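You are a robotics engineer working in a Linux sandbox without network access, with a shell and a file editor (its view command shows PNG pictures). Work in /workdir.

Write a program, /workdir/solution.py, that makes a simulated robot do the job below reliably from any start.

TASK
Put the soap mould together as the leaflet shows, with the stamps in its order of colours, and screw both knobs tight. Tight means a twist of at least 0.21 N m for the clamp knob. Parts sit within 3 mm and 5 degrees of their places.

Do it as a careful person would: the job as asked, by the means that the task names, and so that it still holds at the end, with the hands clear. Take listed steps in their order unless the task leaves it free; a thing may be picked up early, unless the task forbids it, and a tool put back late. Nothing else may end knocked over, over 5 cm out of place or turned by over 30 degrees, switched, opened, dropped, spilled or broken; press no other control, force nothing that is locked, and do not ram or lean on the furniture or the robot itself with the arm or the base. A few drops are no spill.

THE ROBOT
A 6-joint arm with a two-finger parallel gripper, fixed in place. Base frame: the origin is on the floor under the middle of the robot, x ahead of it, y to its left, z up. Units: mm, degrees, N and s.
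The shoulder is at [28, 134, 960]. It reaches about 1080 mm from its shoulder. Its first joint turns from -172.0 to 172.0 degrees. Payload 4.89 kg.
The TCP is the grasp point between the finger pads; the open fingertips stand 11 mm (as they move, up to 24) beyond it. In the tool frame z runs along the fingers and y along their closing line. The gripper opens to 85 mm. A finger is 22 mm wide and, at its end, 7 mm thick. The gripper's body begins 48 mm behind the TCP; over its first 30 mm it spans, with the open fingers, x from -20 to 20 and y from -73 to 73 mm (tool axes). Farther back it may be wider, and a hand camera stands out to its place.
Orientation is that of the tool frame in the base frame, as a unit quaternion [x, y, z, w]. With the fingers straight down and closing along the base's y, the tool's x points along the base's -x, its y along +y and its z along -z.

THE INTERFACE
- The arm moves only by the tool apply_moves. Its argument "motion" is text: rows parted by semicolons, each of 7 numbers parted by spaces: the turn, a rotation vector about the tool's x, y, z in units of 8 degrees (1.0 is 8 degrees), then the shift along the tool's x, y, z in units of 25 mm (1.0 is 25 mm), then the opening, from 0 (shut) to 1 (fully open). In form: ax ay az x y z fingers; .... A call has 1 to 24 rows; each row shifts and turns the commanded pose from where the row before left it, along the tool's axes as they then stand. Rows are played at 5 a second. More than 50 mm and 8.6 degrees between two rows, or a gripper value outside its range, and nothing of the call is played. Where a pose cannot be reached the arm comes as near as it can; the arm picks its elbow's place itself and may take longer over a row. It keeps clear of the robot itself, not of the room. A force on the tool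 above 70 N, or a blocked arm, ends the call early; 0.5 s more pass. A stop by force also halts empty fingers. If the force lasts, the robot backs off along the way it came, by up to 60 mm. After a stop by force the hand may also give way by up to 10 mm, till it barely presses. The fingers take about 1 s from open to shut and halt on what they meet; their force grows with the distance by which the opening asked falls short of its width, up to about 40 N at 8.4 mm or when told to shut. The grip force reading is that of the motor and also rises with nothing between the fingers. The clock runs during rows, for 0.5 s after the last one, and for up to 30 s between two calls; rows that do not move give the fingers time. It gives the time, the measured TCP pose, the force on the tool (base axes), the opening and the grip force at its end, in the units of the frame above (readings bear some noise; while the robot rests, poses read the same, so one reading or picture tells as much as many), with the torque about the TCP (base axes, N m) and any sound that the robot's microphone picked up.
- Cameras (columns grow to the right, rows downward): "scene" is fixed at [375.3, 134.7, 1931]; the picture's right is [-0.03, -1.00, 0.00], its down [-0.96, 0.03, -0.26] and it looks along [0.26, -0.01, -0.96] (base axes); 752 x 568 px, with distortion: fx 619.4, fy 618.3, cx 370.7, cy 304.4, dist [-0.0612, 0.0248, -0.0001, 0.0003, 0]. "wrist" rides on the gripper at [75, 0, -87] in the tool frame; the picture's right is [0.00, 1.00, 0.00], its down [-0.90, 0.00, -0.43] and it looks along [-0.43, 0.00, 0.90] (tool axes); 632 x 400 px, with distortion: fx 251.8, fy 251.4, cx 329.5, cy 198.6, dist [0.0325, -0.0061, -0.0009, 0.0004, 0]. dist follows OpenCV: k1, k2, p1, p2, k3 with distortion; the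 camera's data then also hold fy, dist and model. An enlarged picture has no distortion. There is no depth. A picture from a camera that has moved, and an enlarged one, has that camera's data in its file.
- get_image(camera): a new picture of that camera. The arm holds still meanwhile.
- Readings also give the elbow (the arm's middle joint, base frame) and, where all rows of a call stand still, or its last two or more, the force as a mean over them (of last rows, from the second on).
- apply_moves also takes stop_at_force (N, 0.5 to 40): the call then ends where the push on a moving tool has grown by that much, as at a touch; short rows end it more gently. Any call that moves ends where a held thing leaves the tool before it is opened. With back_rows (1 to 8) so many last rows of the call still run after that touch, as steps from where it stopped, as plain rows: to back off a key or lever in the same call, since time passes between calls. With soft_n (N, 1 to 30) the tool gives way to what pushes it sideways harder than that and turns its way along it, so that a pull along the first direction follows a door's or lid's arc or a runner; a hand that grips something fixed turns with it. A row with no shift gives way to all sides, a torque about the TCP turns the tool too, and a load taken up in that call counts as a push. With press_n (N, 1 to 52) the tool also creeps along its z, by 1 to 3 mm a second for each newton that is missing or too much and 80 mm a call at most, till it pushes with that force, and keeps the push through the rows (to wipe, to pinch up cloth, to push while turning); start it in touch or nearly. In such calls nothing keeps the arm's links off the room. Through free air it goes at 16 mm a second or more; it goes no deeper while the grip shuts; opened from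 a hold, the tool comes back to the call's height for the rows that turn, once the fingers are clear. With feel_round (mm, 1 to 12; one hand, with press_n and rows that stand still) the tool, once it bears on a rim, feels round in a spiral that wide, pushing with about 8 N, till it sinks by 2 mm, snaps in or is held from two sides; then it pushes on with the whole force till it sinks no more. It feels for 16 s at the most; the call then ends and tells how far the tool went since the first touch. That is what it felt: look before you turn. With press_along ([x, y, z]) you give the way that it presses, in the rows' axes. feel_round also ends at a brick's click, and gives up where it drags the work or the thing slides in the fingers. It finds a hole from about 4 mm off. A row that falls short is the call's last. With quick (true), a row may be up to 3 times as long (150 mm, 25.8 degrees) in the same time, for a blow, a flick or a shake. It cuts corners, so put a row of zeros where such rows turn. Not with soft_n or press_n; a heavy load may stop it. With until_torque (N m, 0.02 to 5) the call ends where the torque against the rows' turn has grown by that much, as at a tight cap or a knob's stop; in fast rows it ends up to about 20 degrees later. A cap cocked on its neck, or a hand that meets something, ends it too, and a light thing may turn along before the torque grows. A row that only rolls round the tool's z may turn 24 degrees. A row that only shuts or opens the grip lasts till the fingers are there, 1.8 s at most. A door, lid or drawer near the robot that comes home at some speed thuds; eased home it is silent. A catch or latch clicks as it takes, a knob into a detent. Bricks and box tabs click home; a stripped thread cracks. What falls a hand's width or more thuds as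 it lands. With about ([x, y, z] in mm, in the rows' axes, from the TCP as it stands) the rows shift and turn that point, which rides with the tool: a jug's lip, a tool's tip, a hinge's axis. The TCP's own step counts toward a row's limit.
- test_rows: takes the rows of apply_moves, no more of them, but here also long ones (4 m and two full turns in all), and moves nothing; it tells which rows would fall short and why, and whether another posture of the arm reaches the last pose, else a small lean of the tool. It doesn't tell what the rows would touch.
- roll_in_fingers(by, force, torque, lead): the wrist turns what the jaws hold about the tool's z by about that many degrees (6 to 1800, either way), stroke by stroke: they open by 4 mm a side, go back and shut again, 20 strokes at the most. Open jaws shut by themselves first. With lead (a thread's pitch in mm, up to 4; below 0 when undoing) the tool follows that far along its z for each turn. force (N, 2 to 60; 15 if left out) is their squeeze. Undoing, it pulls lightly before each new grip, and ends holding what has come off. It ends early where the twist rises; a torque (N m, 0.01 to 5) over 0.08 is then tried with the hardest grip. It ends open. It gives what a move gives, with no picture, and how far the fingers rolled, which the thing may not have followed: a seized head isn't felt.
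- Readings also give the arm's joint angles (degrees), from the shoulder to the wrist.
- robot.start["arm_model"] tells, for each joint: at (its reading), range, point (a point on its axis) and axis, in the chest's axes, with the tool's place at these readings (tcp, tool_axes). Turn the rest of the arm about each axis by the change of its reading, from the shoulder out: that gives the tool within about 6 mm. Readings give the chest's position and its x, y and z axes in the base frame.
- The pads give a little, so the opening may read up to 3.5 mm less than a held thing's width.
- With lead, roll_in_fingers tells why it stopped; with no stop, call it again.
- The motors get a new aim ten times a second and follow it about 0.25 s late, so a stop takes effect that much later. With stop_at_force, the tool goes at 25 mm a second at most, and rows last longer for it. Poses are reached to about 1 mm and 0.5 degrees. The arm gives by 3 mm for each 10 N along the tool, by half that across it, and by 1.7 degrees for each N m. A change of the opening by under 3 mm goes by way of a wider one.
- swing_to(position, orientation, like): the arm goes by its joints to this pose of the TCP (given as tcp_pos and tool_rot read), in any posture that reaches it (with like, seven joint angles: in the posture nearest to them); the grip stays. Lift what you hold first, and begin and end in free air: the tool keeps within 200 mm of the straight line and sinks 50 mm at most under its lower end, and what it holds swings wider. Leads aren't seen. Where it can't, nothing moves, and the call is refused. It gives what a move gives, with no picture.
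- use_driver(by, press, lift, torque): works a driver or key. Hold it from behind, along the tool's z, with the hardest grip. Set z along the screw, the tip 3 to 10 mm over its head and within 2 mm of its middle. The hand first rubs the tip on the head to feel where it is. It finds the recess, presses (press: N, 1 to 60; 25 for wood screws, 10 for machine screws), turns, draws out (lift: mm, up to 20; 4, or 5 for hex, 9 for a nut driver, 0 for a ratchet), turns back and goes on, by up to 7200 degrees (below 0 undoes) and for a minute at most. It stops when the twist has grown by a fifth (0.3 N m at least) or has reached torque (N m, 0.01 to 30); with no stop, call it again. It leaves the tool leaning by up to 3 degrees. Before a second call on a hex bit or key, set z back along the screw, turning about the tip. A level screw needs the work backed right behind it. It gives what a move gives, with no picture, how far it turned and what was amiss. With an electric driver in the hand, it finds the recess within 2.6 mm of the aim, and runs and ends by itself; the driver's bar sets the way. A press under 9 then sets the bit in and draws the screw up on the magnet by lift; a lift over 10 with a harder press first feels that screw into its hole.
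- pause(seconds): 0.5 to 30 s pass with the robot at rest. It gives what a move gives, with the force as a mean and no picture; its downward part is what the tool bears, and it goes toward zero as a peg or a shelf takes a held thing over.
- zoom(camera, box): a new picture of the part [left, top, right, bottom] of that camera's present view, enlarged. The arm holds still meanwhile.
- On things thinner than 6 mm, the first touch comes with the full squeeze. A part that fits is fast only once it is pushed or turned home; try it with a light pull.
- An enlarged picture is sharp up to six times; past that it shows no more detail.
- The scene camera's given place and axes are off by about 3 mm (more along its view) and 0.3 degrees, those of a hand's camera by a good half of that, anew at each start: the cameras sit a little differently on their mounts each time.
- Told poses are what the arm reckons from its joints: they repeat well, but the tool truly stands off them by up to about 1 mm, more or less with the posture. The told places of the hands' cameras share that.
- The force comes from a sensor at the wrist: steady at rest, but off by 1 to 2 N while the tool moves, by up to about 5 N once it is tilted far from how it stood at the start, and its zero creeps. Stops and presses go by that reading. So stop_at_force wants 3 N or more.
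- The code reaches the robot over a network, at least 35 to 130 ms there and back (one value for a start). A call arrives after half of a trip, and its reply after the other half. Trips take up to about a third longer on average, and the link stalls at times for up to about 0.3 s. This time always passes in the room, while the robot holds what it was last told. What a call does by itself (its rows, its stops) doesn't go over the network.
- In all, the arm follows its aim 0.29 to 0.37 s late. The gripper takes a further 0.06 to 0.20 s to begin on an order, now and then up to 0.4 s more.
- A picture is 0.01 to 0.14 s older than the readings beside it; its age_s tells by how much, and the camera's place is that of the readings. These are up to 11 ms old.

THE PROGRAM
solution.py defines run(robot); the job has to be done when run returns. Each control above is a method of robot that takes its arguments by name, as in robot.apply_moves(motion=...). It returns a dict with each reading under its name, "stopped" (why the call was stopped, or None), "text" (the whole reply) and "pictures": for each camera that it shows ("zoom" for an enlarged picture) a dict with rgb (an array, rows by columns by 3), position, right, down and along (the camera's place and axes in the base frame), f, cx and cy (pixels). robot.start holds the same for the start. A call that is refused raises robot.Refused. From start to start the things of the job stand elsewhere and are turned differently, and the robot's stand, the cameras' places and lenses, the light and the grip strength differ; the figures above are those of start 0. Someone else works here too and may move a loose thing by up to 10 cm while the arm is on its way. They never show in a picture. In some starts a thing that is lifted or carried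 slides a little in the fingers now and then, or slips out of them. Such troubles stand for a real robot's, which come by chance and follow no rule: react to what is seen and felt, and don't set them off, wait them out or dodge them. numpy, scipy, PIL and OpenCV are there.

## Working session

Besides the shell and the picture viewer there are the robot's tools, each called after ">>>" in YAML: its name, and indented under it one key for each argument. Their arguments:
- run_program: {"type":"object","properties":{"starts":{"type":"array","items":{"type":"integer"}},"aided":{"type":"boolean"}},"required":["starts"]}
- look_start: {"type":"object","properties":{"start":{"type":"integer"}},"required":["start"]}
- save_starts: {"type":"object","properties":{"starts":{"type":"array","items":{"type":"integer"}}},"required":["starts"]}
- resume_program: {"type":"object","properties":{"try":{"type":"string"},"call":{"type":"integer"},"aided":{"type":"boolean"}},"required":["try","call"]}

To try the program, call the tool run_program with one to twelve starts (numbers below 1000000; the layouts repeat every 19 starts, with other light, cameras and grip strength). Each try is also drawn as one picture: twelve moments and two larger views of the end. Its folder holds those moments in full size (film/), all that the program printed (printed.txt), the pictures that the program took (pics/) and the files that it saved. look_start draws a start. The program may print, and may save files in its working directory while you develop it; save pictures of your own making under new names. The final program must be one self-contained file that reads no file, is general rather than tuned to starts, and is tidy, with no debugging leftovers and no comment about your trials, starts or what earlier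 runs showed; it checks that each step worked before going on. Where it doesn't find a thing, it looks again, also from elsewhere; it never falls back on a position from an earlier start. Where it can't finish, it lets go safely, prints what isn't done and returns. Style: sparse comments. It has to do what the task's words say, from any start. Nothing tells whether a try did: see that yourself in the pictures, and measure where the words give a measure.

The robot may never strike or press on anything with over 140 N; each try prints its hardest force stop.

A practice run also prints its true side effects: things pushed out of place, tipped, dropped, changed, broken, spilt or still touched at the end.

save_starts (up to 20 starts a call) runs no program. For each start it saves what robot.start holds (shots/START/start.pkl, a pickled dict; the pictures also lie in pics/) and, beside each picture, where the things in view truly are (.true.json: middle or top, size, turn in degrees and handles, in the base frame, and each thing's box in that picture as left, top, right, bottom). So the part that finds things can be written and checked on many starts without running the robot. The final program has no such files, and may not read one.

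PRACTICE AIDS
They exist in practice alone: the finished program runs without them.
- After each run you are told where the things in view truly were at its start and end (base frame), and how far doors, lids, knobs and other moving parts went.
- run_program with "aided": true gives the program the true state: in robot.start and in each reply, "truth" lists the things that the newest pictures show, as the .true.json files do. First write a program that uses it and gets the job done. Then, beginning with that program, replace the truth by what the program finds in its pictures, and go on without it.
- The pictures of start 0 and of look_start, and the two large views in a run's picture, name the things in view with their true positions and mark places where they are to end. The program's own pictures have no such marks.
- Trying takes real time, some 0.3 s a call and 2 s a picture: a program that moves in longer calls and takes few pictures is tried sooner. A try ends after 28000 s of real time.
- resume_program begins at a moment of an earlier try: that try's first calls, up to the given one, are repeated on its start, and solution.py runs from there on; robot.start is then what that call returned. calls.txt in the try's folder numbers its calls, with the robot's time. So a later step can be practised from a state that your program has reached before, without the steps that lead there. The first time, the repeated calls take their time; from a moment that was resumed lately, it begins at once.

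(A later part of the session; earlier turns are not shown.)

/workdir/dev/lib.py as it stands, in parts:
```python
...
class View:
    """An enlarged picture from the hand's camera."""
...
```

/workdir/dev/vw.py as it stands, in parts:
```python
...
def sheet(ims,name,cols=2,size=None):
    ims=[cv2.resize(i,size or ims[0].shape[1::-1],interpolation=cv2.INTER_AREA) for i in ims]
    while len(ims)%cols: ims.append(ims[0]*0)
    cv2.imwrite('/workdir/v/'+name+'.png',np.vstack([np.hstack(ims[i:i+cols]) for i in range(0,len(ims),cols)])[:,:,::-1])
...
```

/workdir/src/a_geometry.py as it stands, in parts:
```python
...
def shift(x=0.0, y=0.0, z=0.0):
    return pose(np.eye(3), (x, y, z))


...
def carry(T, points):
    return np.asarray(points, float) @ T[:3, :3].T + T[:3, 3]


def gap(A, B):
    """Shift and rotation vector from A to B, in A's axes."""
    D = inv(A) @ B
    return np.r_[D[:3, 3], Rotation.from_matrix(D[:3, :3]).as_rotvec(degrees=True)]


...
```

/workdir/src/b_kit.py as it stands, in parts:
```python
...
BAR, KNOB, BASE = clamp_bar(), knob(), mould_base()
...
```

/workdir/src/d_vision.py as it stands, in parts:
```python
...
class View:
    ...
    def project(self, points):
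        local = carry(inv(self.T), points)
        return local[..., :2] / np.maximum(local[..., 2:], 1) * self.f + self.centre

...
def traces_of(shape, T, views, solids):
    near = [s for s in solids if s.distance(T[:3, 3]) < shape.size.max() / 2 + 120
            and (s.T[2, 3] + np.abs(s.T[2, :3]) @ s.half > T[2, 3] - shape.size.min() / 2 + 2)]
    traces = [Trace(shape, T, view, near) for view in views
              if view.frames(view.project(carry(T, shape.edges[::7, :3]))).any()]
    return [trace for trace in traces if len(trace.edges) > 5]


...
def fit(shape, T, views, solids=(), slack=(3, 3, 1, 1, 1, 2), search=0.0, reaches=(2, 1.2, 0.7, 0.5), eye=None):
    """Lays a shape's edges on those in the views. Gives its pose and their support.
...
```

```bash
cd /workdir; cat src/a_geometry.py src/b_kit.py
```

```text
"""Assembles the soap mould from its leaflet. Units: mm, degrees, N; poses are 4 x 4 matrices."""
import itertools

import cv2
import numpy as np
from scipy import ndimage
from scipy.spatial.transform import Rotation

X, Y, Z = np.eye(3)


class Trouble(Exception):
    """A step went wrong in a way that a new look and a new try may mend."""


# ---------------------------------------------------------------- poses

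def unit(v):
    return v / (np.linalg.norm(v, axis=-1, keepdims=True) + 1e-12)


def pose(rotation, position):
    T = np.eye(4)
    T[:3, :3], T[:3, 3] = rotation, position
    return T


def shift(x=0.0, y=0.0, z=0.0):
    return pose(np.eye(3), (x, y, z))


def turn(axis, degrees):
    return pose(cv2.Rodrigues(np.radians(degrees) * np.asarray(axis, float))[0], 0)


def twist(step):
    """The pose of a shift and a rotation vector in degrees."""
    return shift(*step[:3]) @ turn(step[3:], 1)


def inv(T):
    return pose(T[:3, :3].T, -T[:3, :3].T @ T[:3, 3])


def carry(T, points):
    return np.asarray(points, float) @ T[:3, :3].T + T[:3, 3]


def gap(A, B):
    """Shift and rotation vector from A to B, in A's axes."""
    D = inv(A) @ B
    return np.r_[D[:3, 3], Rotation.from_matrix(D[:3, :3]).as_rotvec(degrees=True)]


def apart(A, B):
    step = gap(A, B)
    return np.linalg.norm(step[:3]), np.linalg.norm(step[3:])


def angle(u, v):
    return np.degrees(np.arccos(np.clip(unit(u) @ unit(v), -1, 1)))


def bearing(v):
    return np.degrees(np.arctan2(v[1], v[0]))


def swing(u, v):
    """The shortest turn that takes direction u to v."""
    axis = np.cross(u, v)
    return turn(unit(axis) if np.linalg.norm(axis) > 1e-9 else X, angle(u, v))


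def about(point, T):
    return shift(*point) @ T @ shift(*-np.asarray(point, float))


def raised(T, height):
    return shift(z=height) @ T


def downward(position, heading, pitch=0.0):
    """A tool pose with the fingers down and the camera's side toward the heading."""
    return shift(*position) @ turn(Z, heading) @ turn(X, 180) @ turn(Y, pitch)


class Solid:
    """A box, or a cylinder round its own z."""

    def __init__(self, T, half, disc=False):
        self.T, self.half, self.disc = T, np.asarray(half, float), disc

    def moved(self, T):
        return Solid(T @ self.T, self.half, self.disc)

    def distance(self, points):
        local = np.abs((points - self.T[:3, 3]) @ self.T[:3, :3])
        if self.disc:
            over = np.stack([np.hypot(local[..., 0], local[..., 1]), local[..., 2]], -1) - self.half[1:]
        else:
            over = local - self.half
        return np.sqrt((np.maximum(over, 0) ** 2).sum(-1)) + np.minimum(over.max(-1), 0)

    def hides(self, eye, points, grow=0.0):
        start = (eye - self.T[:3, 3]) @ self.T[:3, :3]
        way = (points - eye) @ self.T[:3, :3] + 1e-9
        half = self.half * ((0.85, 0.85, 1) if self.disc else 1) + grow
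        a, b = (-half - start) / way, (half - start) / way
        enter, leave = np.minimum(a, b).max(-1), np.maximum(a, b).min(-1)
        return (enter < leave) & (enter < 1) & (leave > 0)

    def skin(self, spacing):
        """Points all over the surface."""
        axes = [np.linspace(-h, h, int(np.ceil(2 * h / spacing)) + 1) for h in self.half]
        grid = np.stack(np.meshgrid(*axes, indexing="ij"), -1).reshape(-1, 3)
        grid = grid[(np.abs(grid) >= self.half - 1e-6).any(1)]
        if self.disc:
            grid[:, :2] *= np.minimum(1, self.half[0] / (np.hypot(*grid[:, :2].T) + 1e-9))[:, None]
        return carry(self.T, grid)


def block(xs, ys, zs, disc=False):
    low, high = np.sort([xs, ys, zs], axis=1).T
    return Solid(shift(*(low + high) / 2), (high - low) / 2, disc)


def room(points, radii, solids):
    """The least distance between some balls and some solids, counted up to 40 mm."""
    middle = (points.min(0) + points.max(0)) / 2
    spread = (np.linalg.norm(points - middle, axis=1) + radii).max()
    least = 40.0
    for solid in solids:
        if solid.distance(middle) - spread < least:
            least = min(least, (solid.distance(points) - radii).min())
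    return least


# ---------------------------------------------------------------- the kit
# The mould's frame lies in the middle of the base's top face, x pointing away from the red mark.
# A part's frame lies in its middle, x along its length, z up as it is fitted, slots toward +y.

MAT, TABLE = -18.0, -27.0
MAT_X, MAT_Y = (-238.0, 118.0), (-449.0, 449.0)
TABLE_X, TABLE_Y = (-275.0, 575.0), (-660.0, 660.0)
WALL_TOP = 40.0
STUD_Y, STUD_TOP = 139.0, 68.5
BENCH_HEIGHT = 740.0
COLOURS = ("green", "blue", "yellow", "pink")


def edge(a, b, normal_1, normal_2, spacing=4.0):
    """Rows of point, direction and the normals of the two faces that meet there."""
    a, b = np.asarray(a, float), np.asarray(b, float)
    length = np.linalg.norm(b - a)
    margin = min(1.5, 0.3 * length) / length
    share = np.linspace(margin, 1 - margin, max(3, int(length / spacing)))[:, None]
    return np.hstack([a + share * (b - a), np.tile(np.r_[unit(b - a), normal_1, normal_2], (len(share), 1))])


def ring(centre, radius, face, count=36, wall=True, lobes=0.0):
    turns = np.arange(count) * 2 * np.pi / count

    def rim(t):
        return (radius - lobes * (1 - np.cos(8 * t)))[:, None] * np.c_[np.cos(t), np.sin(t), 0 * t]

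    along = unit(rim(turns + 1e-3) - rim(turns - 1e-3))
    faces = np.tile(face, (count, 1))
    return np.hstack([centre + rim(turns), along, faces, np.cross(along, Z) if wall else faces])


def marking(xs, ys, spacing=4.0):
    corners = [(xs[i], ys[j], 0) for i, j in ((0, 0), (1, 0), (1, 1), (0, 1))]
    return [edge(a, b, Z, Z, spacing) for a, b in zip(corners, corners[1:] + corners[:1])]


def prism(outline, depth, axes=(X, Y, Z)):
    """The edges of a counter-clockwise outline drawn out along the third axis."""
    u, v, w = axes
    corners = [a * u + b * v for a, b in outline]
    lines = []
    for a, b, c in zip(corners, corners[1:] + corners[:1], corners[2:] + corners[:2]):
        normal, following = unit(np.cross(b - a, w)), unit(np.cross(c - b, w))
        for face in (w, -w):
            lines.append(edge(a + face * depth / 2, b + face * depth / 2, face, normal))
        if np.cross(normal, following) @ w > 0:
            lines.append(edge(b - w * depth / 2, b + w * depth / 2, normal, following))
    return lines


def slotted(length, width, slots, depth, flipped=False):
    """A rectangle with slots, given as (place, width), in its upper side."""
    outline = [(-length / 2, -width / 2), (length / 2, -width / 2), (length / 2, width / 2)]
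    for place, size in sorted(slots, reverse=True):
        outline += [(place + size / 2, width / 2), (place + size / 2, width / 2 - depth),
                    (place - size / 2, width / 2 - depth), (place - size / 2, width / 2)]
    outline.append((-length / 2, width / 2))
    return [(-a, -b) for a, b in outline] if flipped else outline


class Shape:
    def __init__(self, name, size, lines, material, twins=(), disc=False, slots=()):
        self.name, self.size, self.material = name, np.array(size, float), material
        self.edges = np.vstack(lines)
        self.line = np.concatenate([[i] * len(rows) for i, rows in enumerate(lines)])
        self.twins = [np.eye(4)] + list(twins)  # turns that leave it the same
        self.disc, self.slots = disc, slots
        self.solid = Solid(np.eye(4), self.size / 2, disc)


def wall(name, size, slots):
    lines = prism(slotted(size[0], size[1], slots, 4), size[2])
    return Shape(name, size, lines, "wood", [turn(Y, 180)], slots=[place for place, _ in slots])


def divider(name, length, places, from_below):
    outline = slotted(length, 40, [(place, 4.5) for place in places], 20, from_below)
    return Shape(name, (length, 4, 40), prism(outline, 4, (X, Z, -Y)), "white", [turn(Z, 180)], slots=places)


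def clamp_bar():
    lines = prism(slotted(185.4, 19.5, [(0, 169.5)], 7.5, True), 36, (X, Z, -Y))
    lines += [ring(9.75 * Z, 4.85, Z, 20, False), ring(-2.25 * Z, 4.85, -Z, 20, False)]
    return Shape("clamp bar", (185.4, 36, 19.5), lines, "brown", [turn(Z, 180)])


def stamp(colour):
    lines = [ring(4.5 * Z, 17, Z, 48), ring(-6 * Z, 17, -Z, 48)]
    return Shape(colour + " stamp", (34, 34, 12), lines, colour, disc=True)


def knob():
    lines = [ring(9 * Z, 6.3, Z, 24, False), ring(9 * Z, 4.2, Z, 24, False),
             ring(9 * Z, 17, Z, 64, False, 1.1), ring(-9 * Z, 17, -Z, 64, True, 1.1)]
    return Shape("knob", (36, 36, 18), lines, "black", disc=True)


def mould_base():
    lines = marking((-97.9, 97.9), (-164.8, 164.8), 8) + marking((-97.9, -87.9), (-59.4, 59.4))[:3]
    for x in (-78, 78):
        lines += marking((x - 6.1, x + 6.1), (-155.6, 155.6), 8)
    lines += [ring((x, y, 6.45), 3, Z, 16, False) for x, y in PEGS]
    lines += [ring((0, y, STUD_TOP), 3, Z, 16, False) for y in (-STUD_Y, STUD_Y)]
    base = Shape("base", (196, 330, 18), lines, "wood")
    base.solid = block((-98, 98), (-165, 165), (MAT, 0))
    return base


PEGS = [(x, y) for x in (37, -37) for y in (90, 30, -30, -90)]  # in the leaflet's reading order
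SIDE = wall("mould side", (309.4, 12, 45), [(-123, 10.5), (-60, 4.5), (0, 4.5), (60, 4.5), (123, 10.5)])
END = wall("mould end", (151, 10, 40), [(0, 4.5)])
LONG = divider("long divider", 243, (-60, 0, 60), False)
SHORT = divider("short divider", 151, (0,), True)
BAR, KNOB, BASE = clamp_bar(), knob(), mould_base()
STAMPS = {colour: stamp(colour) for colour in COLOURS}
LEAFLET = Shape("leaflet", (420, 297, 2), marking((-210, 210), (-148.5, 148.5), 10), "white")
KIT = {SIDE: 2, END: 2, LONG: 1, SHORT: 3, BAR: 2, KNOB: 2, **{shape: 2 for shape in STAMPS.values()}}


def fixtures():
    """What stands fast, in the mould's frame."""
    solids = [block(TABLE_X, TABLE_Y, (TABLE - 60, TABLE)), block(MAT_X, MAT_Y, (TABLE - 5, MAT)), BASE.solid,
              block((TABLE_X[1] + 10, 800), (-800, 800), (-800, 1500))]
    for sign in (-1, 1):
        solids.append(block((-1500, 800), (sign * 672, sign * 900), (-800, 1500)))
        solids.append(block((-4, 4), (sign * STUD_Y - 4, sign * STUD_Y + 4), (0, STUD_TOP), True))
        solids += [block((x * 74, x * 111), (sign * 140, sign * 178), (MAT, MAT + 10)) for x in (-1, 1)]
    solids += [block((x - 3.5, x + 3.5), (y - 3.5, y + 3.5), (0, 6.5), True) for x, y in PEGS]
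    for x, (y, slot) in itertools.product((-105, -15), zip((215, 259, 302, 341, 380, 419), (5.5, 5.5) + (2.5,) * 4)):
        solids += [block((x - 8, x + 8), (y + s * slot, y + s * (slot + 7)), (MAT, MAT + 13)) for s in (-1, 1)]
    return solids
```

```bash
cd /workdir; cat src/c_arm.py src/d_vision.py
```

```text
# ---------------------------------------------------------------- the arm

FULL_OPEN = 85.0
CAMERA_PITCH = 25.5
CAMERA = shift(75, 0, -87) @ turn(Y, -CAMERA_PITCH) @ turn(Z, 90)


def tip_length(opening):
    """How far the fingertips stand beyond the TCP."""
    return np.sqrt(57.5 ** 2 - (opening / 2 - 5.7) ** 2) - 33


def finger_solids(opening):
    tip, inner = tip_length(opening), opening / 2
    solids = [block((-20, 20), (-38, 38), (-100, -62))]
    for s in (-1, 1):
        solids += [block((-11, 11), (s * inner, s * (inner + 7.5)), (tip - 18, tip)),
                   block((-11, 11), (s * inner, s * (inner + 14)), (tip - 37, tip - 18)),
                   block((-16, 16), (s * inner, s * (inner + 32)), (tip - 55, tip - 37)),
                   block((-20, 20), (s * 8, s * max(inner + 33, 54)), (-64, tip - 55)),
                   block((-14, 14), (s * 30, s * 75), (-96, -56))]
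    return solids


def hand_balls(opening):
    """The hand as balls (points and radii) in the tool's frame."""
    solids = finger_solids(opening)
    points = np.vstack([solid.skin(5 if solid.half[0] < 12 else 12) for solid in solids])
    balls = np.array([(0, 0, -105, 42), (0, 0, -140, 42), (0, 0, -175, 42), (81, 0, -100, 23), (55, 0, -118, 14),
                      (-48, 0, -95, 21), (-48, 0, -118, 21)], float)
    return np.vstack([points, balls[:, :3]]), np.r_[np.zeros(len(points)), balls[:, 3]]


class Arm:
    UPPER, FORE, OFFSET, WRIST, TOOL = 425.0, 392.0, 134.0, 100.0, 242.0

    def __init__(self, robot):
        self.robot = robot
        self.origin = np.add(robot.start["chest position"], robot.start["arm_model"]["point"][0])
        self.opening = FULL_OPEN
        self.read(robot.start)
        self.aim = self.T

    def read(self, reply):
        self.reply = reply
        self.T = pose(Rotation.from_quat(reply["tool_rot"]).as_matrix(), reply["tcp_pos"])
        self.force = np.array(reply.get("mean force", reply["contact_force"]))
        self.width = reply["gripper_width"]
        return reply

    def posture(self, T):
        """The last joint's angle and the links as balls, or None if T is out of reach."""
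        z = T[:3, 2]
        wrist = T[:3, 3] - self.TOOL * z
        offset = wrist - self.origin
        if np.hypot(*offset[:2]) < 260:
            return None
        pan = np.arctan2(offset[1], offset[0]) - np.arcsin(self.OFFSET / np.hypot(*offset[:2]))
        ahead, left = np.array([np.cos(pan), np.sin(pan), 0]), np.array([-np.sin(pan), np.cos(pan), 0])
        if abs(z @ left) > 0.9:
            return None
        outward = unit(np.cross(z, left))
        knuckle = wrist - self.WRIST * outward
        span = knuckle - self.OFFSET * left - self.origin
        length = np.linalg.norm(span)
        if not 190 < length < self.UPPER + self.FORE - 4:
            return None
        lift = np.arctan2(span @ ahead, span[2]) - np.arccos(
            (self.UPPER ** 2 + length ** 2 - self.FORE ** 2) / (2 * self.UPPER * length))
        elbow = self.origin + self.UPPER * (np.sin(lift) * ahead + np.cos(lift) * Z)
        roll = np.degrees(np.arctan2(z @ np.cross(-outward, T[:3, 0]), -outward @ T[:3, 0]))
        links = [(wrist + 60 * z, wrist - 30 * z, 3, 48), (wrist, knuckle - 30 * outward, 3, 48),
                 (knuckle, self.origin + span - 30 * left, 4, 50), (self.origin + span, elbow, 8, 48),
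                 (elbow - 20 * left, elbow + 160 * left, 3, 68)]
        return (roll, np.vstack([np.linspace(a, b, n) for a, b, n, _ in links]),
                np.concatenate([[r] * n for _, _, n, r in links]))

    def reaches(self, T):
        found = self.posture(T)
        return found is not None and abs(found[0]) < 168

    def between(self, A, B, stride=45.0, sweep=8.0):
        """Poses from A to B in a straight line, the wrist rolling the way that its joint allows."""
        tilt = swing(A[:3, 2], B[:3, 2])
        lean = gap(np.eye(4), tilt)[3:]
        roll = gap(pose((tilt @ A)[:3, :3], 0), pose(B[:3, :3], 0))[5]
        ends = self.posture(A), self.posture(B)
        if None not in ends:
            travel = ends[1][0] - ends[0][0]
            pan = bearing(B[:3, 3] - self.origin) - bearing(A[:3, 3] - self.origin)
            roll += 360 * round((travel - pan - roll) / 360)
        count = max(np.linalg.norm(B[:3, 3] - A[:3, 3]) / stride, (abs(roll) + np.linalg.norm(lean)) / sweep, 1)
        return [pose((turn(lean, s) @ A @ turn(Z, s * roll))[:3, :3], A[:3, 3] + s * (B[:3, 3] - A[:3, 3]))
                for s in np.linspace(0, 1, int(np.ceil(count)) + 1)[1:]]

    def play(self, poses, **options):
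        """Moves through the poses, one row each. True if nothing ended the move early."""
        for first in range(0, len(poses), 24):
            rows = []
            for T in poses[first:first + 24]:
                step = gap(self.aim, T)
                rows.append(" ".join("%.5f" % v for v in (*step[3:] / 8, *step[:3] / 25, self.opening / FULL_OPEN)))
                self.aim = T
            reply = self.read(self.robot.apply_moves(motion="; ".join(rows), **options))
            if reply["stopped"] or "out of reach" in reply["text"]:
                self.aim = self.T
                return False
        return True

    def move(self, *stops, stride=45.0, rest=0, **options):
        poses = [self.aim]
        for T in stops:
            poses += self.between(poses[-1], T, stride)
        return self.play(poses[1:] + [poses[-1]] * rest, **options)

    def travel(self, *stops, rest=0):
        """A move through free air; the reckoned aim is trimmed by the readings before and after it."""
        self.aim = self.aim @ twist(0.7 * gap(self.aim, self.T))
        return self.move(*stops, rest=rest)

    def settle(self, T, within=0.25):
        """Brings the tool as near to T as it will come. Each try starts higher, as small steps are ignored."""
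        self.travel(T, rest=1)
        for _ in range(3):
            error = gap(self.T, T)
            if np.hypot(*error[:2]) < within and abs(error[2]) < 1 and np.abs(error[3:]).max() < 0.2:
                break
            self.aim = self.T
            self.play([raised(T, 3), raised(T, 1.5), T, T])

    def set_fingers(self, opening):
        self.opening = float(np.clip(opening, 0, FULL_OPEN))
        self.play([self.aim])

    def still(self):
        """The force at rest."""
        self.play([self.aim] * 2)
        return self.force


# ---------------------------------------------------------------- pictures and edge fitting

class View:
    """An enlarged picture from the hand's camera."""

    def __init__(self, picture, eye, opening):
        self.eye, self.opening, self.rgb = eye, opening, picture["rgb"]
        axes = np.array([picture["right"], picture["down"], picture["along"]], float).T
        self.told = pose(Rotation.from_matrix(axes).as_matrix(), picture["position"])
        self.f, self.centre = picture["f"], np.array([picture["cx"], picture["cy"]])
        self.levels = {}

    @property
    def T(self):
        return self.told @ self.eye.error

    @property
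    def tool(self):
        return self.told @ inv(self.eye.mount)

    def level(self, n):
        if n not in self.levels:
            self.levels[n] = cv2.pyrDown(self.level(n - 1)) if n else self.rgb.astype(np.float32)
        return self.levels[n]

    def project(self, points):
        local = carry(inv(self.T), points)
        return local[..., :2] / np.maximum(local[..., 2:], 1) * self.f + self.centre

    def ray(self, pixel):
        return self.T[:3, :3] @ np.r_[(np.asarray(pixel) - self.centre) / self.f, 1]

    def frames(self, pixels, border=4):
        return ((pixels > border) & (pixels < np.array(self.rgb.shape[1::-1]) - 1 - border)).all(-1)

    def shows(self, points, solids=(), grow=1.0):
        """Which points lie in the picture with neither the fingers nor the solids before them."""
        seen = self.frames(self.project(points))
        eye, tool = self.T[:3, 3], self.tool
        for solid in [part.moved(tool) for part in finger_solids(self.opening)] + list(solids):
            if seen.any():
                seen[seen] = ~solid.hides(eye, points[seen], grow)
        return seen

    def colours(self, points):
        pixels = self.project(points).astype(np.float32)[None]
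        return cv2.remap(self.level(0), pixels[..., 0], pixels[..., 1], cv2.INTER_LINEAR)[0]


class Eye:
    """The hand's camera: where it is told to sit, and how far it truly sits from there."""

    def __init__(self, robot, arm):
        self.robot, self.arm = robot, arm
        self.lens = robot.start["pictures"]["wrist"]
        self.size = np.array(self.lens["rgb"].shape[1::-1], float)
        self.error, self.mount, self.mounts = np.eye(4), CAMERA, []

    def zoom(self, middle, times):
        half = self.size / times / 2
        middle = np.clip(middle, half, self.size - half)
        reply = self.robot.zoom(camera="wrist", box=[float(v) for v in (*middle - half, *middle + half)])
        view = View(reply["pictures"]["zoom"], self, self.arm.width)
        self.mounts.append(gap(CAMERA, inv(self.arm.T) @ view.told))
        self.mount = CAMERA @ twist(np.median(self.mounts, axis=0))
        return view

    def pixels(self, tool, points):
        local = carry(inv(tool @ self.mount), points)
        flat = local[..., :2] / np.maximum(local[..., 2:], 1)
        spread = (flat ** 2).sum(-1, keepdims=True)
        k1, k2 = self.lens["dist"][:2]
        warp = 1 + k1 * np.minimum(spread, 2.5) + k2 * np.minimum(spread, 2.5) ** 2
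        return flat * warp * self.lens["f"] + (self.lens["cx"], self.lens["cy"])

    def shoot(self, points, least=2.5, most=6.0):
        """As few pictures as hold the points, each enlarged at least so many times."""
        pixels = self.pixels(self.arm.T, points)
        pixels = pixels[((pixels > 0) & (pixels < self.size)).all(1)]
        if not len(pixels):
            return []
        low, high = pixels.min(0) - 7, pixels.max(0) + 7
        counts = np.ceil((high - low) / self.size * least).astype(int)
        cell = (high - low) / counts
        times = min(most, (self.size / cell).min())
        middles = [low + cell * (np.array(index) + 0.5) for index in np.ndindex(*counts)]
        return [self.zoom(m, times) for m in middles if (np.abs(pixels - m) < cell / 2).all(1).any()]

    def panorama(self):
        return [self.zoom(self.size * (u, v), 2.4) for v in (0.21, 0.6) for u in (0.3, 0.7)]


class Trace:
    """The edges of a shape that one view shows, and the picture's contrast across them."""
    STEP = 0.5

    def __init__(self, shape, T, view, solids):
        self.view = view
        eye = carry(inv(T), view.T[:3, 3])
        sight = unit(eye - shape.edges[:, :3])
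        facing = np.maximum((sight * shape.edges[:, 6:9]).sum(1), (sight * shape.edges[:, 9:]).sum(1))
        keep = (facing > 0.07) & (np.abs((sight * shape.edges[:, 3:6]).sum(1)) < 0.93)
        if not shape.disc:
            keep &= ~shape.solid.hides(eye, shape.edges[:, :3], -0.4)
        keep[keep] = view.shows(carry(T, shape.edges[keep, :3]), solids, 0.8)
        self.edges, self.line = shape.edges[keep], shape.line[keep]

    def scan(self, T, reach):
        view = self.view
        points = carry(T, self.edges[:, :3])
        self.origin = view.project(points)
        along = unit(view.project(points + self.edges[:, 3:6] @ T[:3, :3].T) - self.origin)
        self.across = along[:, ::-1] * (1, -1)
        self.scale = view.f / np.median(carry(inv(view.T), points)[:, 2])
        self.reach = max(2.0, reach * self.scale)
        level = int(np.clip(np.ceil(np.log2(self.reach / 14)), 0, 3))
        self.grain = 2 ** level
        count = int((self.reach / self.grain + 3) / self.STEP)
        steps = np.arange(-count, count + 1) * self.STEP
        self.offsets = steps * self.grain
        line = (self.origin / self.grain)[:, None] + steps[:, None] * self.across[:, None]
        profile = 0
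        for aside in (-1.2, 0, 1.2):
            grid = (line + aside * along[:, None]).astype(np.float32)
            profile = profile + cv2.remap(view.level(level), grid[..., 0], grid[..., 1], cv2.INTER_CUBIC,
                                          borderMode=cv2.BORDER_REPLICATE) / 3
        slope = ndimage.gaussian_filter1d(profile, 0.75 / self.STEP, axis=1, order=1) / self.STEP
        light = ndimage.uniform_filter1d(profile.mean(2), 9, axis=1)
        self.contrast = np.linalg.norm(slope, axis=2) / (light + 40)
        self.strength = self.contrast ** 2 / (self.contrast ** 2 + 0.03 ** 2)

    def match(self):
        """For each sample the offset of the likeliest edge, and its strength."""
        c = self.contrast
        peak = np.zeros(c.shape, bool)
        peak[:, 1:-1] = (c[:, 1:-1] >= c[:, :-2]) & (c[:, 1:-1] > c[:, 2:])
        merit = peak * self.strength * c ** 0.3 * np.exp(-(self.offsets / self.reach) ** 2)
        best = np.clip(merit.argmax(1), 1, c.shape[1] - 2)
        rows = np.arange(len(best))
        before, at, after = c[rows, best - 1], c[rows, best], c[rows, best + 1]
        fine = np.clip((before - after) / (2 * (before - 2 * at + after) - 1e-9), -1, 1)
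        return self.offsets[best] + fine * self.STEP * self.grain, self.strength[rows, best] * peak[rows, best]

    def slopes(self, T):
        """Pixels across each edge for a step of the part (six numbers) and of the camera (six more)."""
        to_camera = inv(self.view.T) @ T
        local = carry(to_camera, self.edges[:, :3])
        sideways = -(self.across * local[:, :2]).sum(1) / local[:, 2]
        push = np.c_[self.across, sideways] * self.view.f / local[:, 2:]
        own = push @ to_camera[:3, :3]
        return np.hstack([own, np.radians(np.cross(self.edges[:, :3], own)), -push, -np.radians(np.cross(local, push))])


def traces_of(shape, T, views, solids):
    near = [s for s in solids if s.distance(T[:3, 3]) < shape.size.max() / 2 + 120
            and (s.T[2, 3] + np.abs(s.T[2, :3]) @ s.half > T[2, 3] - shape.size.min() / 2 + 2)]
    traces = [Trace(shape, T, view, near) for view in views
              if view.frames(view.project(carry(T, shape.edges[::7, :3]))).any()]
    return [trace for trace in traces if len(trace.edges) > 5]


def slide(traces, T, moves, reach):
    """Of some small steps of the part, the one that lays most of its edges on contrast."""
    total = np.zeros(len(moves))
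    for trace in traces:
        trace.scan(T, reach)
        index = np.rint((trace.slopes(T)[:, :6] @ moves.T - trace.offsets[0]) / (trace.STEP * trace.grain))
        inside = (index >= 0) & (index < len(trace.offsets))
        merit = trace.strength * np.minimum(trace.contrast / 0.15, 1) ** 0.5
        found = np.take_along_axis(merit, np.where(inside, index, 0).astype(int), 1) * inside
        total += (found / np.sqrt(np.bincount(trace.line)[trace.line])[:, None]).sum(0)
    return moves[np.argmax(total - 1e-3 * np.linalg.norm(moves, axis=1))]


def support(traces, T):
    """The share of the visible edges that the pictures bear out; short edges count for more than their length."""
    hits, weights = [], []
    for trace in traces:
        trace.scan(T, 0.8)
        offset, strength = trace.match()
        hits.append(np.minimum(strength / 0.5, 1) * (np.abs(offset) < max(1.3, 0.55 * trace.scale)))
        weights.append(1 / np.sqrt(np.bincount(trace.line)[trace.line]))
    return np.average(np.concatenate(hits), weights=np.concatenate(weights)) if hits else 0.0


def fit(shape, T, views, solids=(), slack=(3, 3, 1, 1, 1, 2), search=0.0, reaches=(2, 1.2, 0.7, 0.5), eye=None):
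    """Lays a shape's edges on those in the views. Gives its pose and their support.

    slack is how far the pose may be from T, along and round its own axes; search is the radius of a first
    search over the table; with eye, that camera's error is fitted too.
    """
    traces = traces_of(shape, T, views, solids)
    if not traces:
        return T, 0.0
    if search:
        span = np.linspace(-search, search, 2 * int(min(search / 0.6, 12)) + 1)
        moves = np.array([(x, y, 0) for x in span for y in span]) @ T[:3, :3]
        T = T @ twist(slide(traces, T, np.hstack([moves, 0 * moves]), 1.3 * search))
        traces = traces_of(shape, T, views, solids) or traces
    guess, count = T, 12 if eye else 6
    stiffness = 1 / np.r_[slack, 2, 2, 2, 0.3, 0.3, 0.3][:count] ** 2
    for reach in reaches:
        slopes, offsets, weights, widths = [], [], [], []
        for trace in traces:
            trace.scan(T, reach)
            offset, strength = trace.match()
            noise = np.hypot(0.5 * trace.grain, 0.12 * trace.scale)
            slopes.append(trace.slopes(T)[:, :count] / noise)
            offsets.append(offset / noise)
            weights.append(strength ** 2 / np.sqrt(np.bincount(trace.line)[trace.line]))
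            widths.append(np.full(len(offset), max(1.0, 0.25 * trace.reach / noise)))
        slopes, offsets, weights, widths = map(np.concatenate, (slopes, offsets, weights, widths))
        drift = np.r_[gap(guess, T), gap(np.eye(4), eye.error) if eye else []]
        step = np.zeros(count)
        for loosen in (3, 2, 1.4, 1, 1):
            trust = weights / (1 + ((offsets - slopes @ step) / (widths * loosen)) ** 2) ** 2
            step = np.linalg.solve(slopes.T @ (slopes * trust[:, None]) + np.diag(stiffness),
                                   slopes.T @ (trust * offsets) - stiffness * drift)
        T = T @ twist(step[:6])
        if eye:
            eye.error = eye.error @ twist(step[6:])
    return T, support(traces, T)
```

```bash
cd /workdir; cat dev/build.py dev/vw.py dev/collect.py; cat dev/meas.py | head -80
```

```text
import sys,glob
src=''.join(open(f).read() for f in sorted(glob.glob('/workdir/src/*.py')))
open('/workdir/dev/lib.py','w').write(src)
for h in sys.argv[1:]: src+='\n\n'+open('/workdir/dev/'+h+'.py').read()
open('/workdir/solution.py','w').write(src.rstrip()+'\n')
compile(src,'solution','exec')
import pickle,cv2,numpy as np
def sheet(ims,name,cols=2,size=None):
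    ims=[cv2.resize(i,size or ims[0].shape[1::-1],interpolation=cv2.INTER_AREA) for i in ims]
    while len(ims)%cols: ims.append(ims[0]*0)
    cv2.imwrite('/workdir/v/'+name+'.png',np.vstack([np.hstack(ims[i:i+cols]) for i in range(0,len(ims),cols)])[:,:,::-1])
def proj(p,P):
    q=(np.asarray(P,float)-p['position'])@np.array([p['right'],p['down'],p['along']]).T
    return q[...,:2]/q[...,2:]*p['f']+[p['cx'],p['cy']]
def ortho(p,c,size,res,z,grid=10):
    xs=c[0]-(np.arange(int(size[0]/res))+.5)*res+size[0]/2; ys=c[1]-(np.arange(int(size[1]/res))+.5)*res+size[1]/2
    X,Y=np.meshgrid(xs,ys,indexing='ij'); uv=proj(p,np.dstack([X,Y,X*0+z])).astype(np.float32)
    im=cv2.remap(p['rgb'],uv[...,0],uv[...,1],cv2.INTER_CUBIC).copy()
    if grid:
        for x in range(int(xs.min()//grid+1)*grid,int(xs.max()),grid):
            r=int((xs[0]-x)/res); cv2.line(im,(0,r),(12,r),(255,255,0)); 
            if x%(2*grid)==0: cv2.putText(im,str(x),(14,r+4),0,.35,(255,255,0))
        for y in range(int(ys.min()//grid+1)*grid,int(ys.max()),grid):
            r=int((ys[0]-y)/res); cv2.line(im,(r,0),(r,12),(255,255,0)); 
            if y%(2*grid)==0: cv2.putText(im,str(y),(r-10,24),0,.35,(255,255,0))
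    return im
def bp(p,u,v):
    d=np.array([(u-p['cx'])/p['f'],(v-p['cy'])/p['f'],1])@np.array([p['right'],p['down'],p['along']]); return d/np.linalg.norm(d)
def tri(*obs):
    A=np.zeros((3,3));b=np.zeros(3)
    for p,u,v in obs:
        d=bp(p,u,v);M=np.eye(3)-np.outer(d,d);A+=M;b+=M@p['position']
    return np.linalg.solve(A,b)
def onz(p,u,v,z):
    d=bp(p,u,v); return p['position']+d*(z-p['position'][2])/d[2]
import pickle
def run(robot):
    arm=Arm(robot); eye=Eye(robot,arm); out={'start':{k:v for k,v in robot.start.items()},'sets':[]}
    def keep(tag,views):
        out['sets'].append((tag,[dict(rgb=cv2.imencode('.png',v.rgb)[1],told=v.told,f=v.f,centre=v.centre,opening=v.opening,tool=arm.T,joints=arm.reply['joint angles']) for v in views]))
    arm.travel(pose(arm.T[:3,:3],[*arm.T[:2,3],1120]),downward((560,220,1200),180,8),rest=1); keep('first',eye.panorama())
    ld=[t for t in robot.start['truth'] if t['name']=='long divider'][0]['centre']
    M=shift(ld[0]+60,ld[1]-302,767); out['M']=M
    def cam_at(p,heading,pitch):
        T=downward((0,0,0),heading,pitch); return shift(*(np.array(p)-carry(T,CAMERA[:3,3])))@T
    pts=carry(M,BASE.edges[:,:3])
    for x,y,z,h,p in ((-110,0,290,180,0),(-40,110,250,105,0),(-40,-110,250,255,0),(-60,0,230,180,12),(-190,0,260,180,-12)):
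        T=cam_at(carry(M,(x,y,z)),h,p); print(arm.reaches(T),arm.travel(T,rest=1),np.round(arm.posture(arm.T)[0],1),arm.reply['joint angles'])
        keep('cal',eye.shoot(pts,2.2))
    for x,y in ((-170,0),(-170,380),(60,380),(60,0),(60,-380),(-170,-380)):
        p=carry(M,(x,y,470)); h=180; pitch=10
        for k in range(40):
            T=cam_at(p,h,pitch)
            if arm.reaches(T): break
            p[:2]+=unit(arm.origin[:2]-p[:2])*10; pitch=max(pitch-1.5,-15)
        print(x,y,k,arm.travel(T,rest=1)); keep('survey',eye.panorama())
    arm.travel(cam_at(carry(M,(-70,0,400)),180,-25),rest=1)
    keep('leaflet',eye.shoot(carry(M,[(x,y,z) for x,z in ((150,-27),(370,240)) for y in (-270,270)]),1.0)+eye.shoot(carry(M,[(x,y,z) for x,z in ((160,-27),(260,80)) for y in (-230,20)]),1.0))
    out['mount']=eye.mount
    pickle.dump(out,open('survey.pkl','wb'))
import pickle,cv2,numpy as np
from scipy.optimize import least_squares
from scipy.spatial.transform import Rotation as Rot
from scipy.ndimage import gaussian_filter1d
np.set_printoptions(precision=2,suppress=True,linewidth=160)
def cam(p,c):
    A=np.array([p['right'],p['down'],p['along']]).T
    return p['position']+A@c[:3], A@Rot.from_rotvec(np.radians(c[3:6])).as_matrix(), p['f']*(1+c[6]/100)
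def pr(p,c,P):
    o,A,f=cam(p,c); q=(P-o)@A
    return q[...,:2]/q[...,2:]*f+[p['cx'],p['cy']]
def line(a,b,n):
    a,b=np.array(a,float),np.array(b,float); t=np.linspace(.08,.92,n)[:,None]
    return np.hstack([a+(b-a)*t,np.tile((b-a)/np.linalg.norm(b-a),(n,1))])
def circ(c,r,n=20):
    t=np.arange(n)*2*np.pi/n
    return np.c_[c[0]+r*np.cos(t),c[1]+r*np.sin(t),c[2]+0*t,-np.sin(t),np.cos(t),0*t]
def rect(x0,x1,y0,y1,z,nx,ny):
    return np.vstack([line((x0,y0,z),(x1,y0,z),nx),line((x0,y1,z),(x1,y1,z),nx),line((x0,y0,z),(x0,y1,z),ny),line((x1,y0,z),(x1,y1,z),ny)])
def search(p,c,E,r):
    uv=pr(p,c,E[:,:3]); t=pr(p,c,E[:,:3]+.5*E[:,3:])-uv; t/=np.linalg.norm(t,axis=1)[:,None]+1e-9; n=t[:,::-1]*[1,-1]
    h,w=p['rgb'].shape[:2]
    ok=(uv[:,0]>8)&(uv[:,0]<w-8)&(uv[:,1]>8)&(uv[:,1]<h-8)
    s=np.arange(-r-3,r+3.01,.25); im=p['rgb'].astype(np.float32); prof=0
    for k in (-2,-1,0,1,2):
        g=(uv[:,None]+k*t[:,None]+s[None,:,None]*n[:,None]).astype(np.float32)
        prof=prof+cv2.remap(im,g[...,0],g[...,1],cv2.INTER_CUBIC)/5
    d=np.linalg.norm(gaussian_filter1d(prof,3,axis=1,order=1),axis=2)*4
    i=np.argmax((d*np.exp(-.5*(s/r)**2))[:,8:-8],1)+8; a=np.arange(len(i))
    for _ in range(4): i=np.clip(i+(d[a,i+1]>d[a,i])-(d[a,i-1]>d[a,i]).astype(int),2,len(s)-3)
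    off=s[i]+.25*np.clip(.5*(d[a,i-1]-d[a,i+1])/(d[a,i-1]-2*d[a,i]+d[a,i+1]-1e-9),-1,1)
    ok&=d[a,i]>2.5
    return ok,uv+off[:,None]*n,n
def fit(pics,model,x0,c0,freecam,rs,fix=(),quiet=False):
    names=list(x0); x=np.array([x0[k] for k in names]+list(c0),float); N=len(names)
    free=[i for i,k in enumerate(names) if k not in fix]+[N+i for i in freecam]
    def E(x):
        d=dict(zip(names,x)); e=model(d)
        R=Rot.from_euler('xyz',[d.get('roll',0),d.get('pitch',0),d['yaw']],degrees=True).as_matrix()
        return np.hstack([e[:,:3]@R.T+[d['x'],d['y'],d['z']],e[:,3:]@R.T])
    for r in rs:
        e=E(x); M=[]
        for p in pics:
            sc=p['f']/np.linalg.norm(e[:,:3].mean(0)-p['position'])
            M.append(search(p,x[N:],e,max(1.5,r*sc))+(sc,))
        def res(v):
            y=x.copy(); y[free]=v; e=E(y)
            return np.concatenate([((pr(p,y[N:],e[ok,:3])-m[ok])*n[ok]).sum(1) for p,(ok,m,n,sc) in zip(pics,M)]+[.02*(v-x[free])])
        s=least_squares(res,x[free],loss='cauchy',f_scale=max(.4,r*.7)); x[free]=s.x
    if not quiet: print({k:round(float(v),2) for k,v in zip(names,x)},x[N:],'med',np.median(abs(s.fun)).round(3),len(s.fun))
    ims=[]
    for p in pics:
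        im=cv2.resize(p['rgb'],None,fx=2,fy=2,interpolation=cv2.INTER_CUBIC)
        for u in pr(p,x[N:],E(x)[:,:3]):
            if abs(u).max()<3000: cv2.circle(im,tuple(np.round((u*2+.5)*16).astype(int)),16,(255,0,255),-1,cv2.LINE_AA,4)
        ims.append(im)
    return dict(zip(names,x)),x[N:],ims
```

View /workdir/start0/pics/000_scene.png

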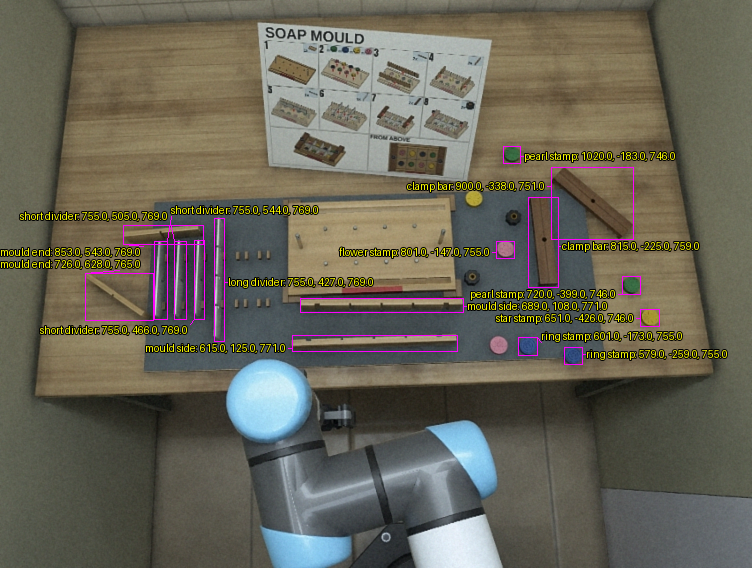

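```bash
cd /workdir; cat > dev/ld.py <<'E'
import sys,pickle,cv2,numpy as np,json,glob,time
sys.path.insert(0,'/workdir/dev')
from lib import *
import vw
np.set_printoptions(precision=2,suppress=True,linewidth=170)
class FakeEye:
    def __init__(s,mount): s.error=np.eye(4); s.mount=mount
def mkview(d,eye):
    v=View.__new__(View); v.eye=eye; v.opening=d['opening']; v.rgb=cv2.imdecode(d['rgb'],1); v.told=d['told']; v.f=d['f']; v.centre=d['centre']; v.levels={}
    return v
def load(path):
    o=pickle.load(open(path,'rb')); eye=FakeEye(o['mount'])
    return o,eye,[(t,[mkview(d,eye) for d in ds]) for t,ds in o['sets']]
E
python dev/build.py collect; cat > /tmp/a.py <<'E'
import sys; sys.path.insert(0,'/workdir/dev')
from ld import *
o,eye,sets=load('/workdir/runs/009_start0/survey.pkl')
print([(t,len(v)) for t,v in sets])
vw.sheet([v.rgb for t,vs in sets if t in('first','cal','leaflet') for v in vs],'s1',5,(316,200))
vw.sheet([v.rgb for t,vs in sets if t in('survey',) for v in vs],'s2',4,(379,240))
print(o['start']['truth'][0])
E
python /tmp/a.py
```

```text
[('first', 4), ('cal', 2), ('cal', 2), ('cal', 2), ('cal', 4), ('cal', 2), ('survey', 4), ('survey', 4), ('survey', 4), ('survey', 4), ('survey', 4), ('survey', 4), ('leaflet', 2)]
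{'name': 'mould side', 'centre': [689.0, 108.0, 771.0], 'size': [310.0, 12.0, 45.0], 'yaw': 89.0, 'tilt': 0, 'foot_top_z': [749.0, 794.0]}
```

View /workdir/v/s1.png

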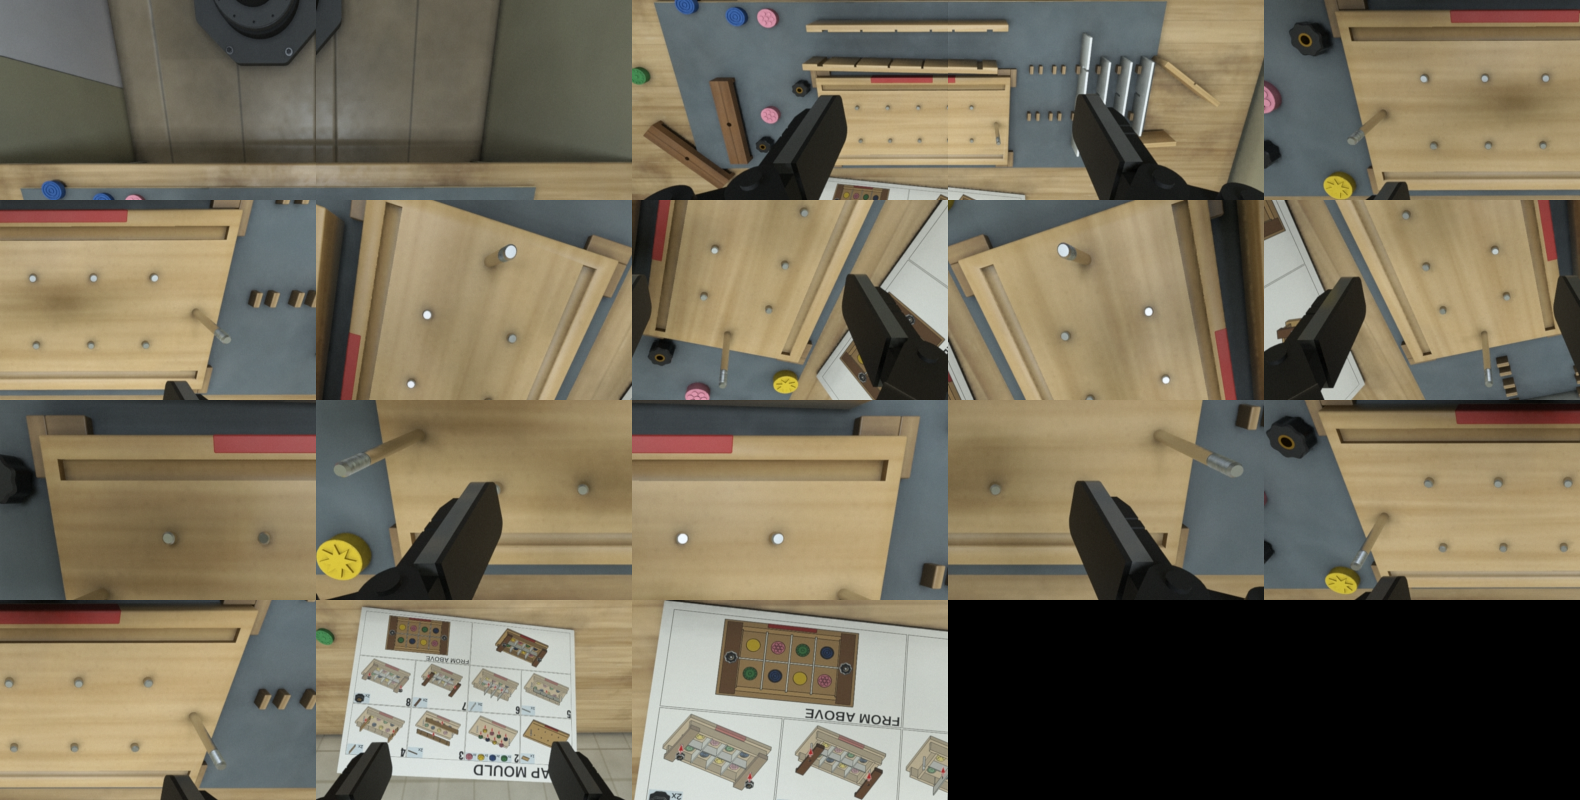

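View /workdir/v/s2.png

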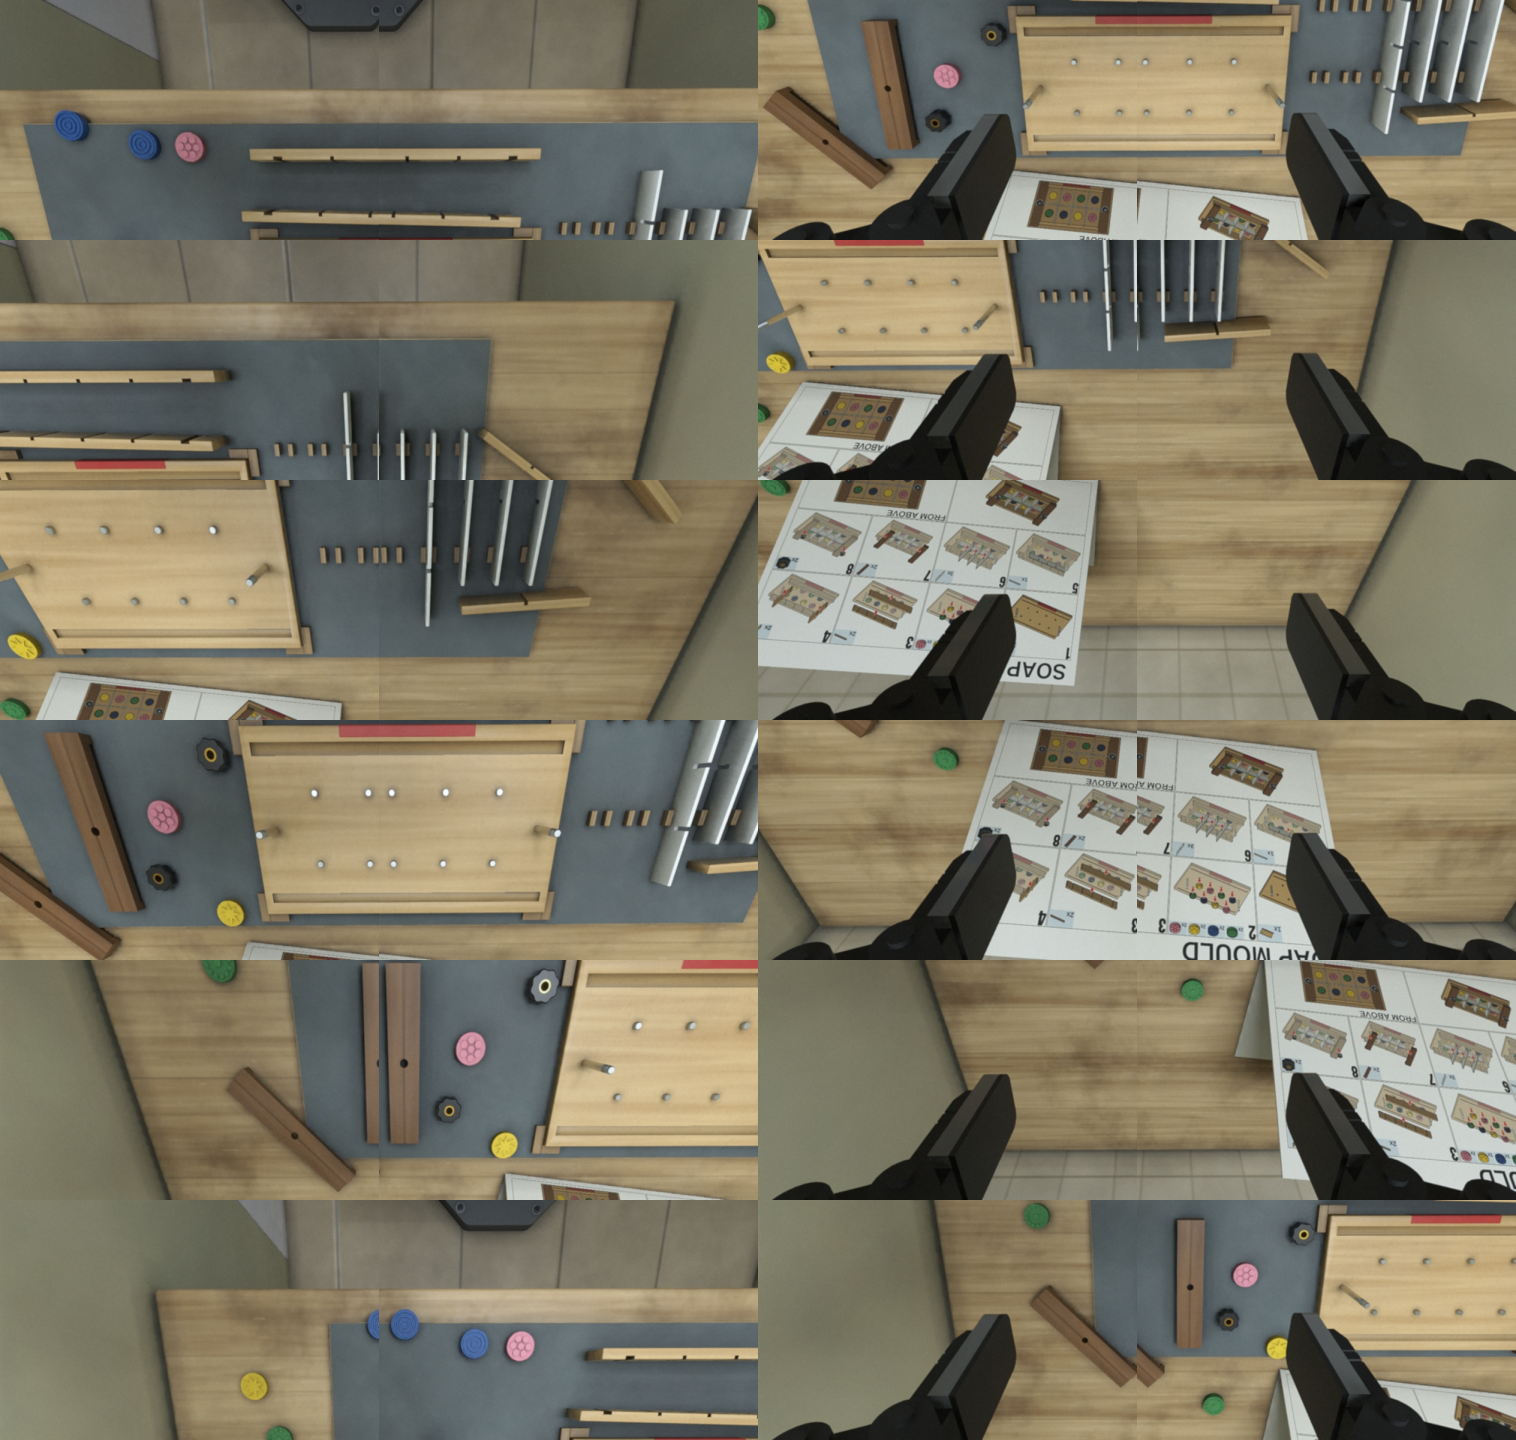

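```bash
cd /workdir; cat >> dev/ld.py <<'E'
def draw(view,items,solids=(),k=2):
    im=cv2.resize(view.rgb,None,fx=k,fy=k,interpolation=cv2.INTER_CUBIC)
    for shape,T in items:
        for tr in traces_of(shape,T,[view],solids):
            for u in view.project(carry(T,tr.edges[:,:3])):
                cv2.circle(im,tuple(np.round((u*k+(k-1)/2)*16).astype(int)),16,(255,0,255),-1,cv2.LINE_AA,4)
    return im
def p6(T): return np.r_[T[:3,3],Rotation.from_matrix(T[:3,:3]).as_euler('xyz',degrees=True)]
E
cat > /tmp/a.py <<'E'
from ld import *
for s in (0,3):
    o,eye,sets=load('/workdir/runs/009_start%d/survey.pkl'%s)
    cal=[v for t,vs in sets if t=='cal' for v in vs]
    M=o['M']@shift(2,-3,1)
    t=time.process_time()
    M,sup=fit(BASE,M,cal[:2],slack=(5,5,3,.3,.3,2),search=7,reaches=(3,2,1))
    print(p6(M),sup)
    M,sup=fit(BASE,M,cal,slack=(5,5,3,.3,.3,2),reaches=(4,3,2,1.2,.7,.5,.5),eye=eye)
    print(p6(M),sup,gap(np.eye(4),eye.error),time.process_time()-t, p6(o['M']))
    for t,vs in sets:
        if t=='cal':
            T,sup=fit(BASE,M,vs,slack=(5,5,3,.3,.3,2),reaches=(1.2,.7,.5)); print('  ',gap(M,T),round(sup,2))
    if s==0: vw.sheet([draw(v,[(BASE,M)]) for v in (cal[0],cal[2],cal[6],cal[7])],'s1',2,(948,600))
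    for tr in o['start']['truth']: print(tr['name'],tr['centre'],tr['yaw'],tr['tilt'],end='; ')
E
PYTHONPATH=dev python /tmp/a.py
```

```text
Traceback (most recent call last):
  File "/tmp/a.py", line 1, in <module>
    from ld import *
  File "/workdir/dev/ld.py", line 1, in <module>
    import sys,pickle,cv2,numpy as np,json,glob,time
ModuleNotFoundError: No module named 'cv2'
```

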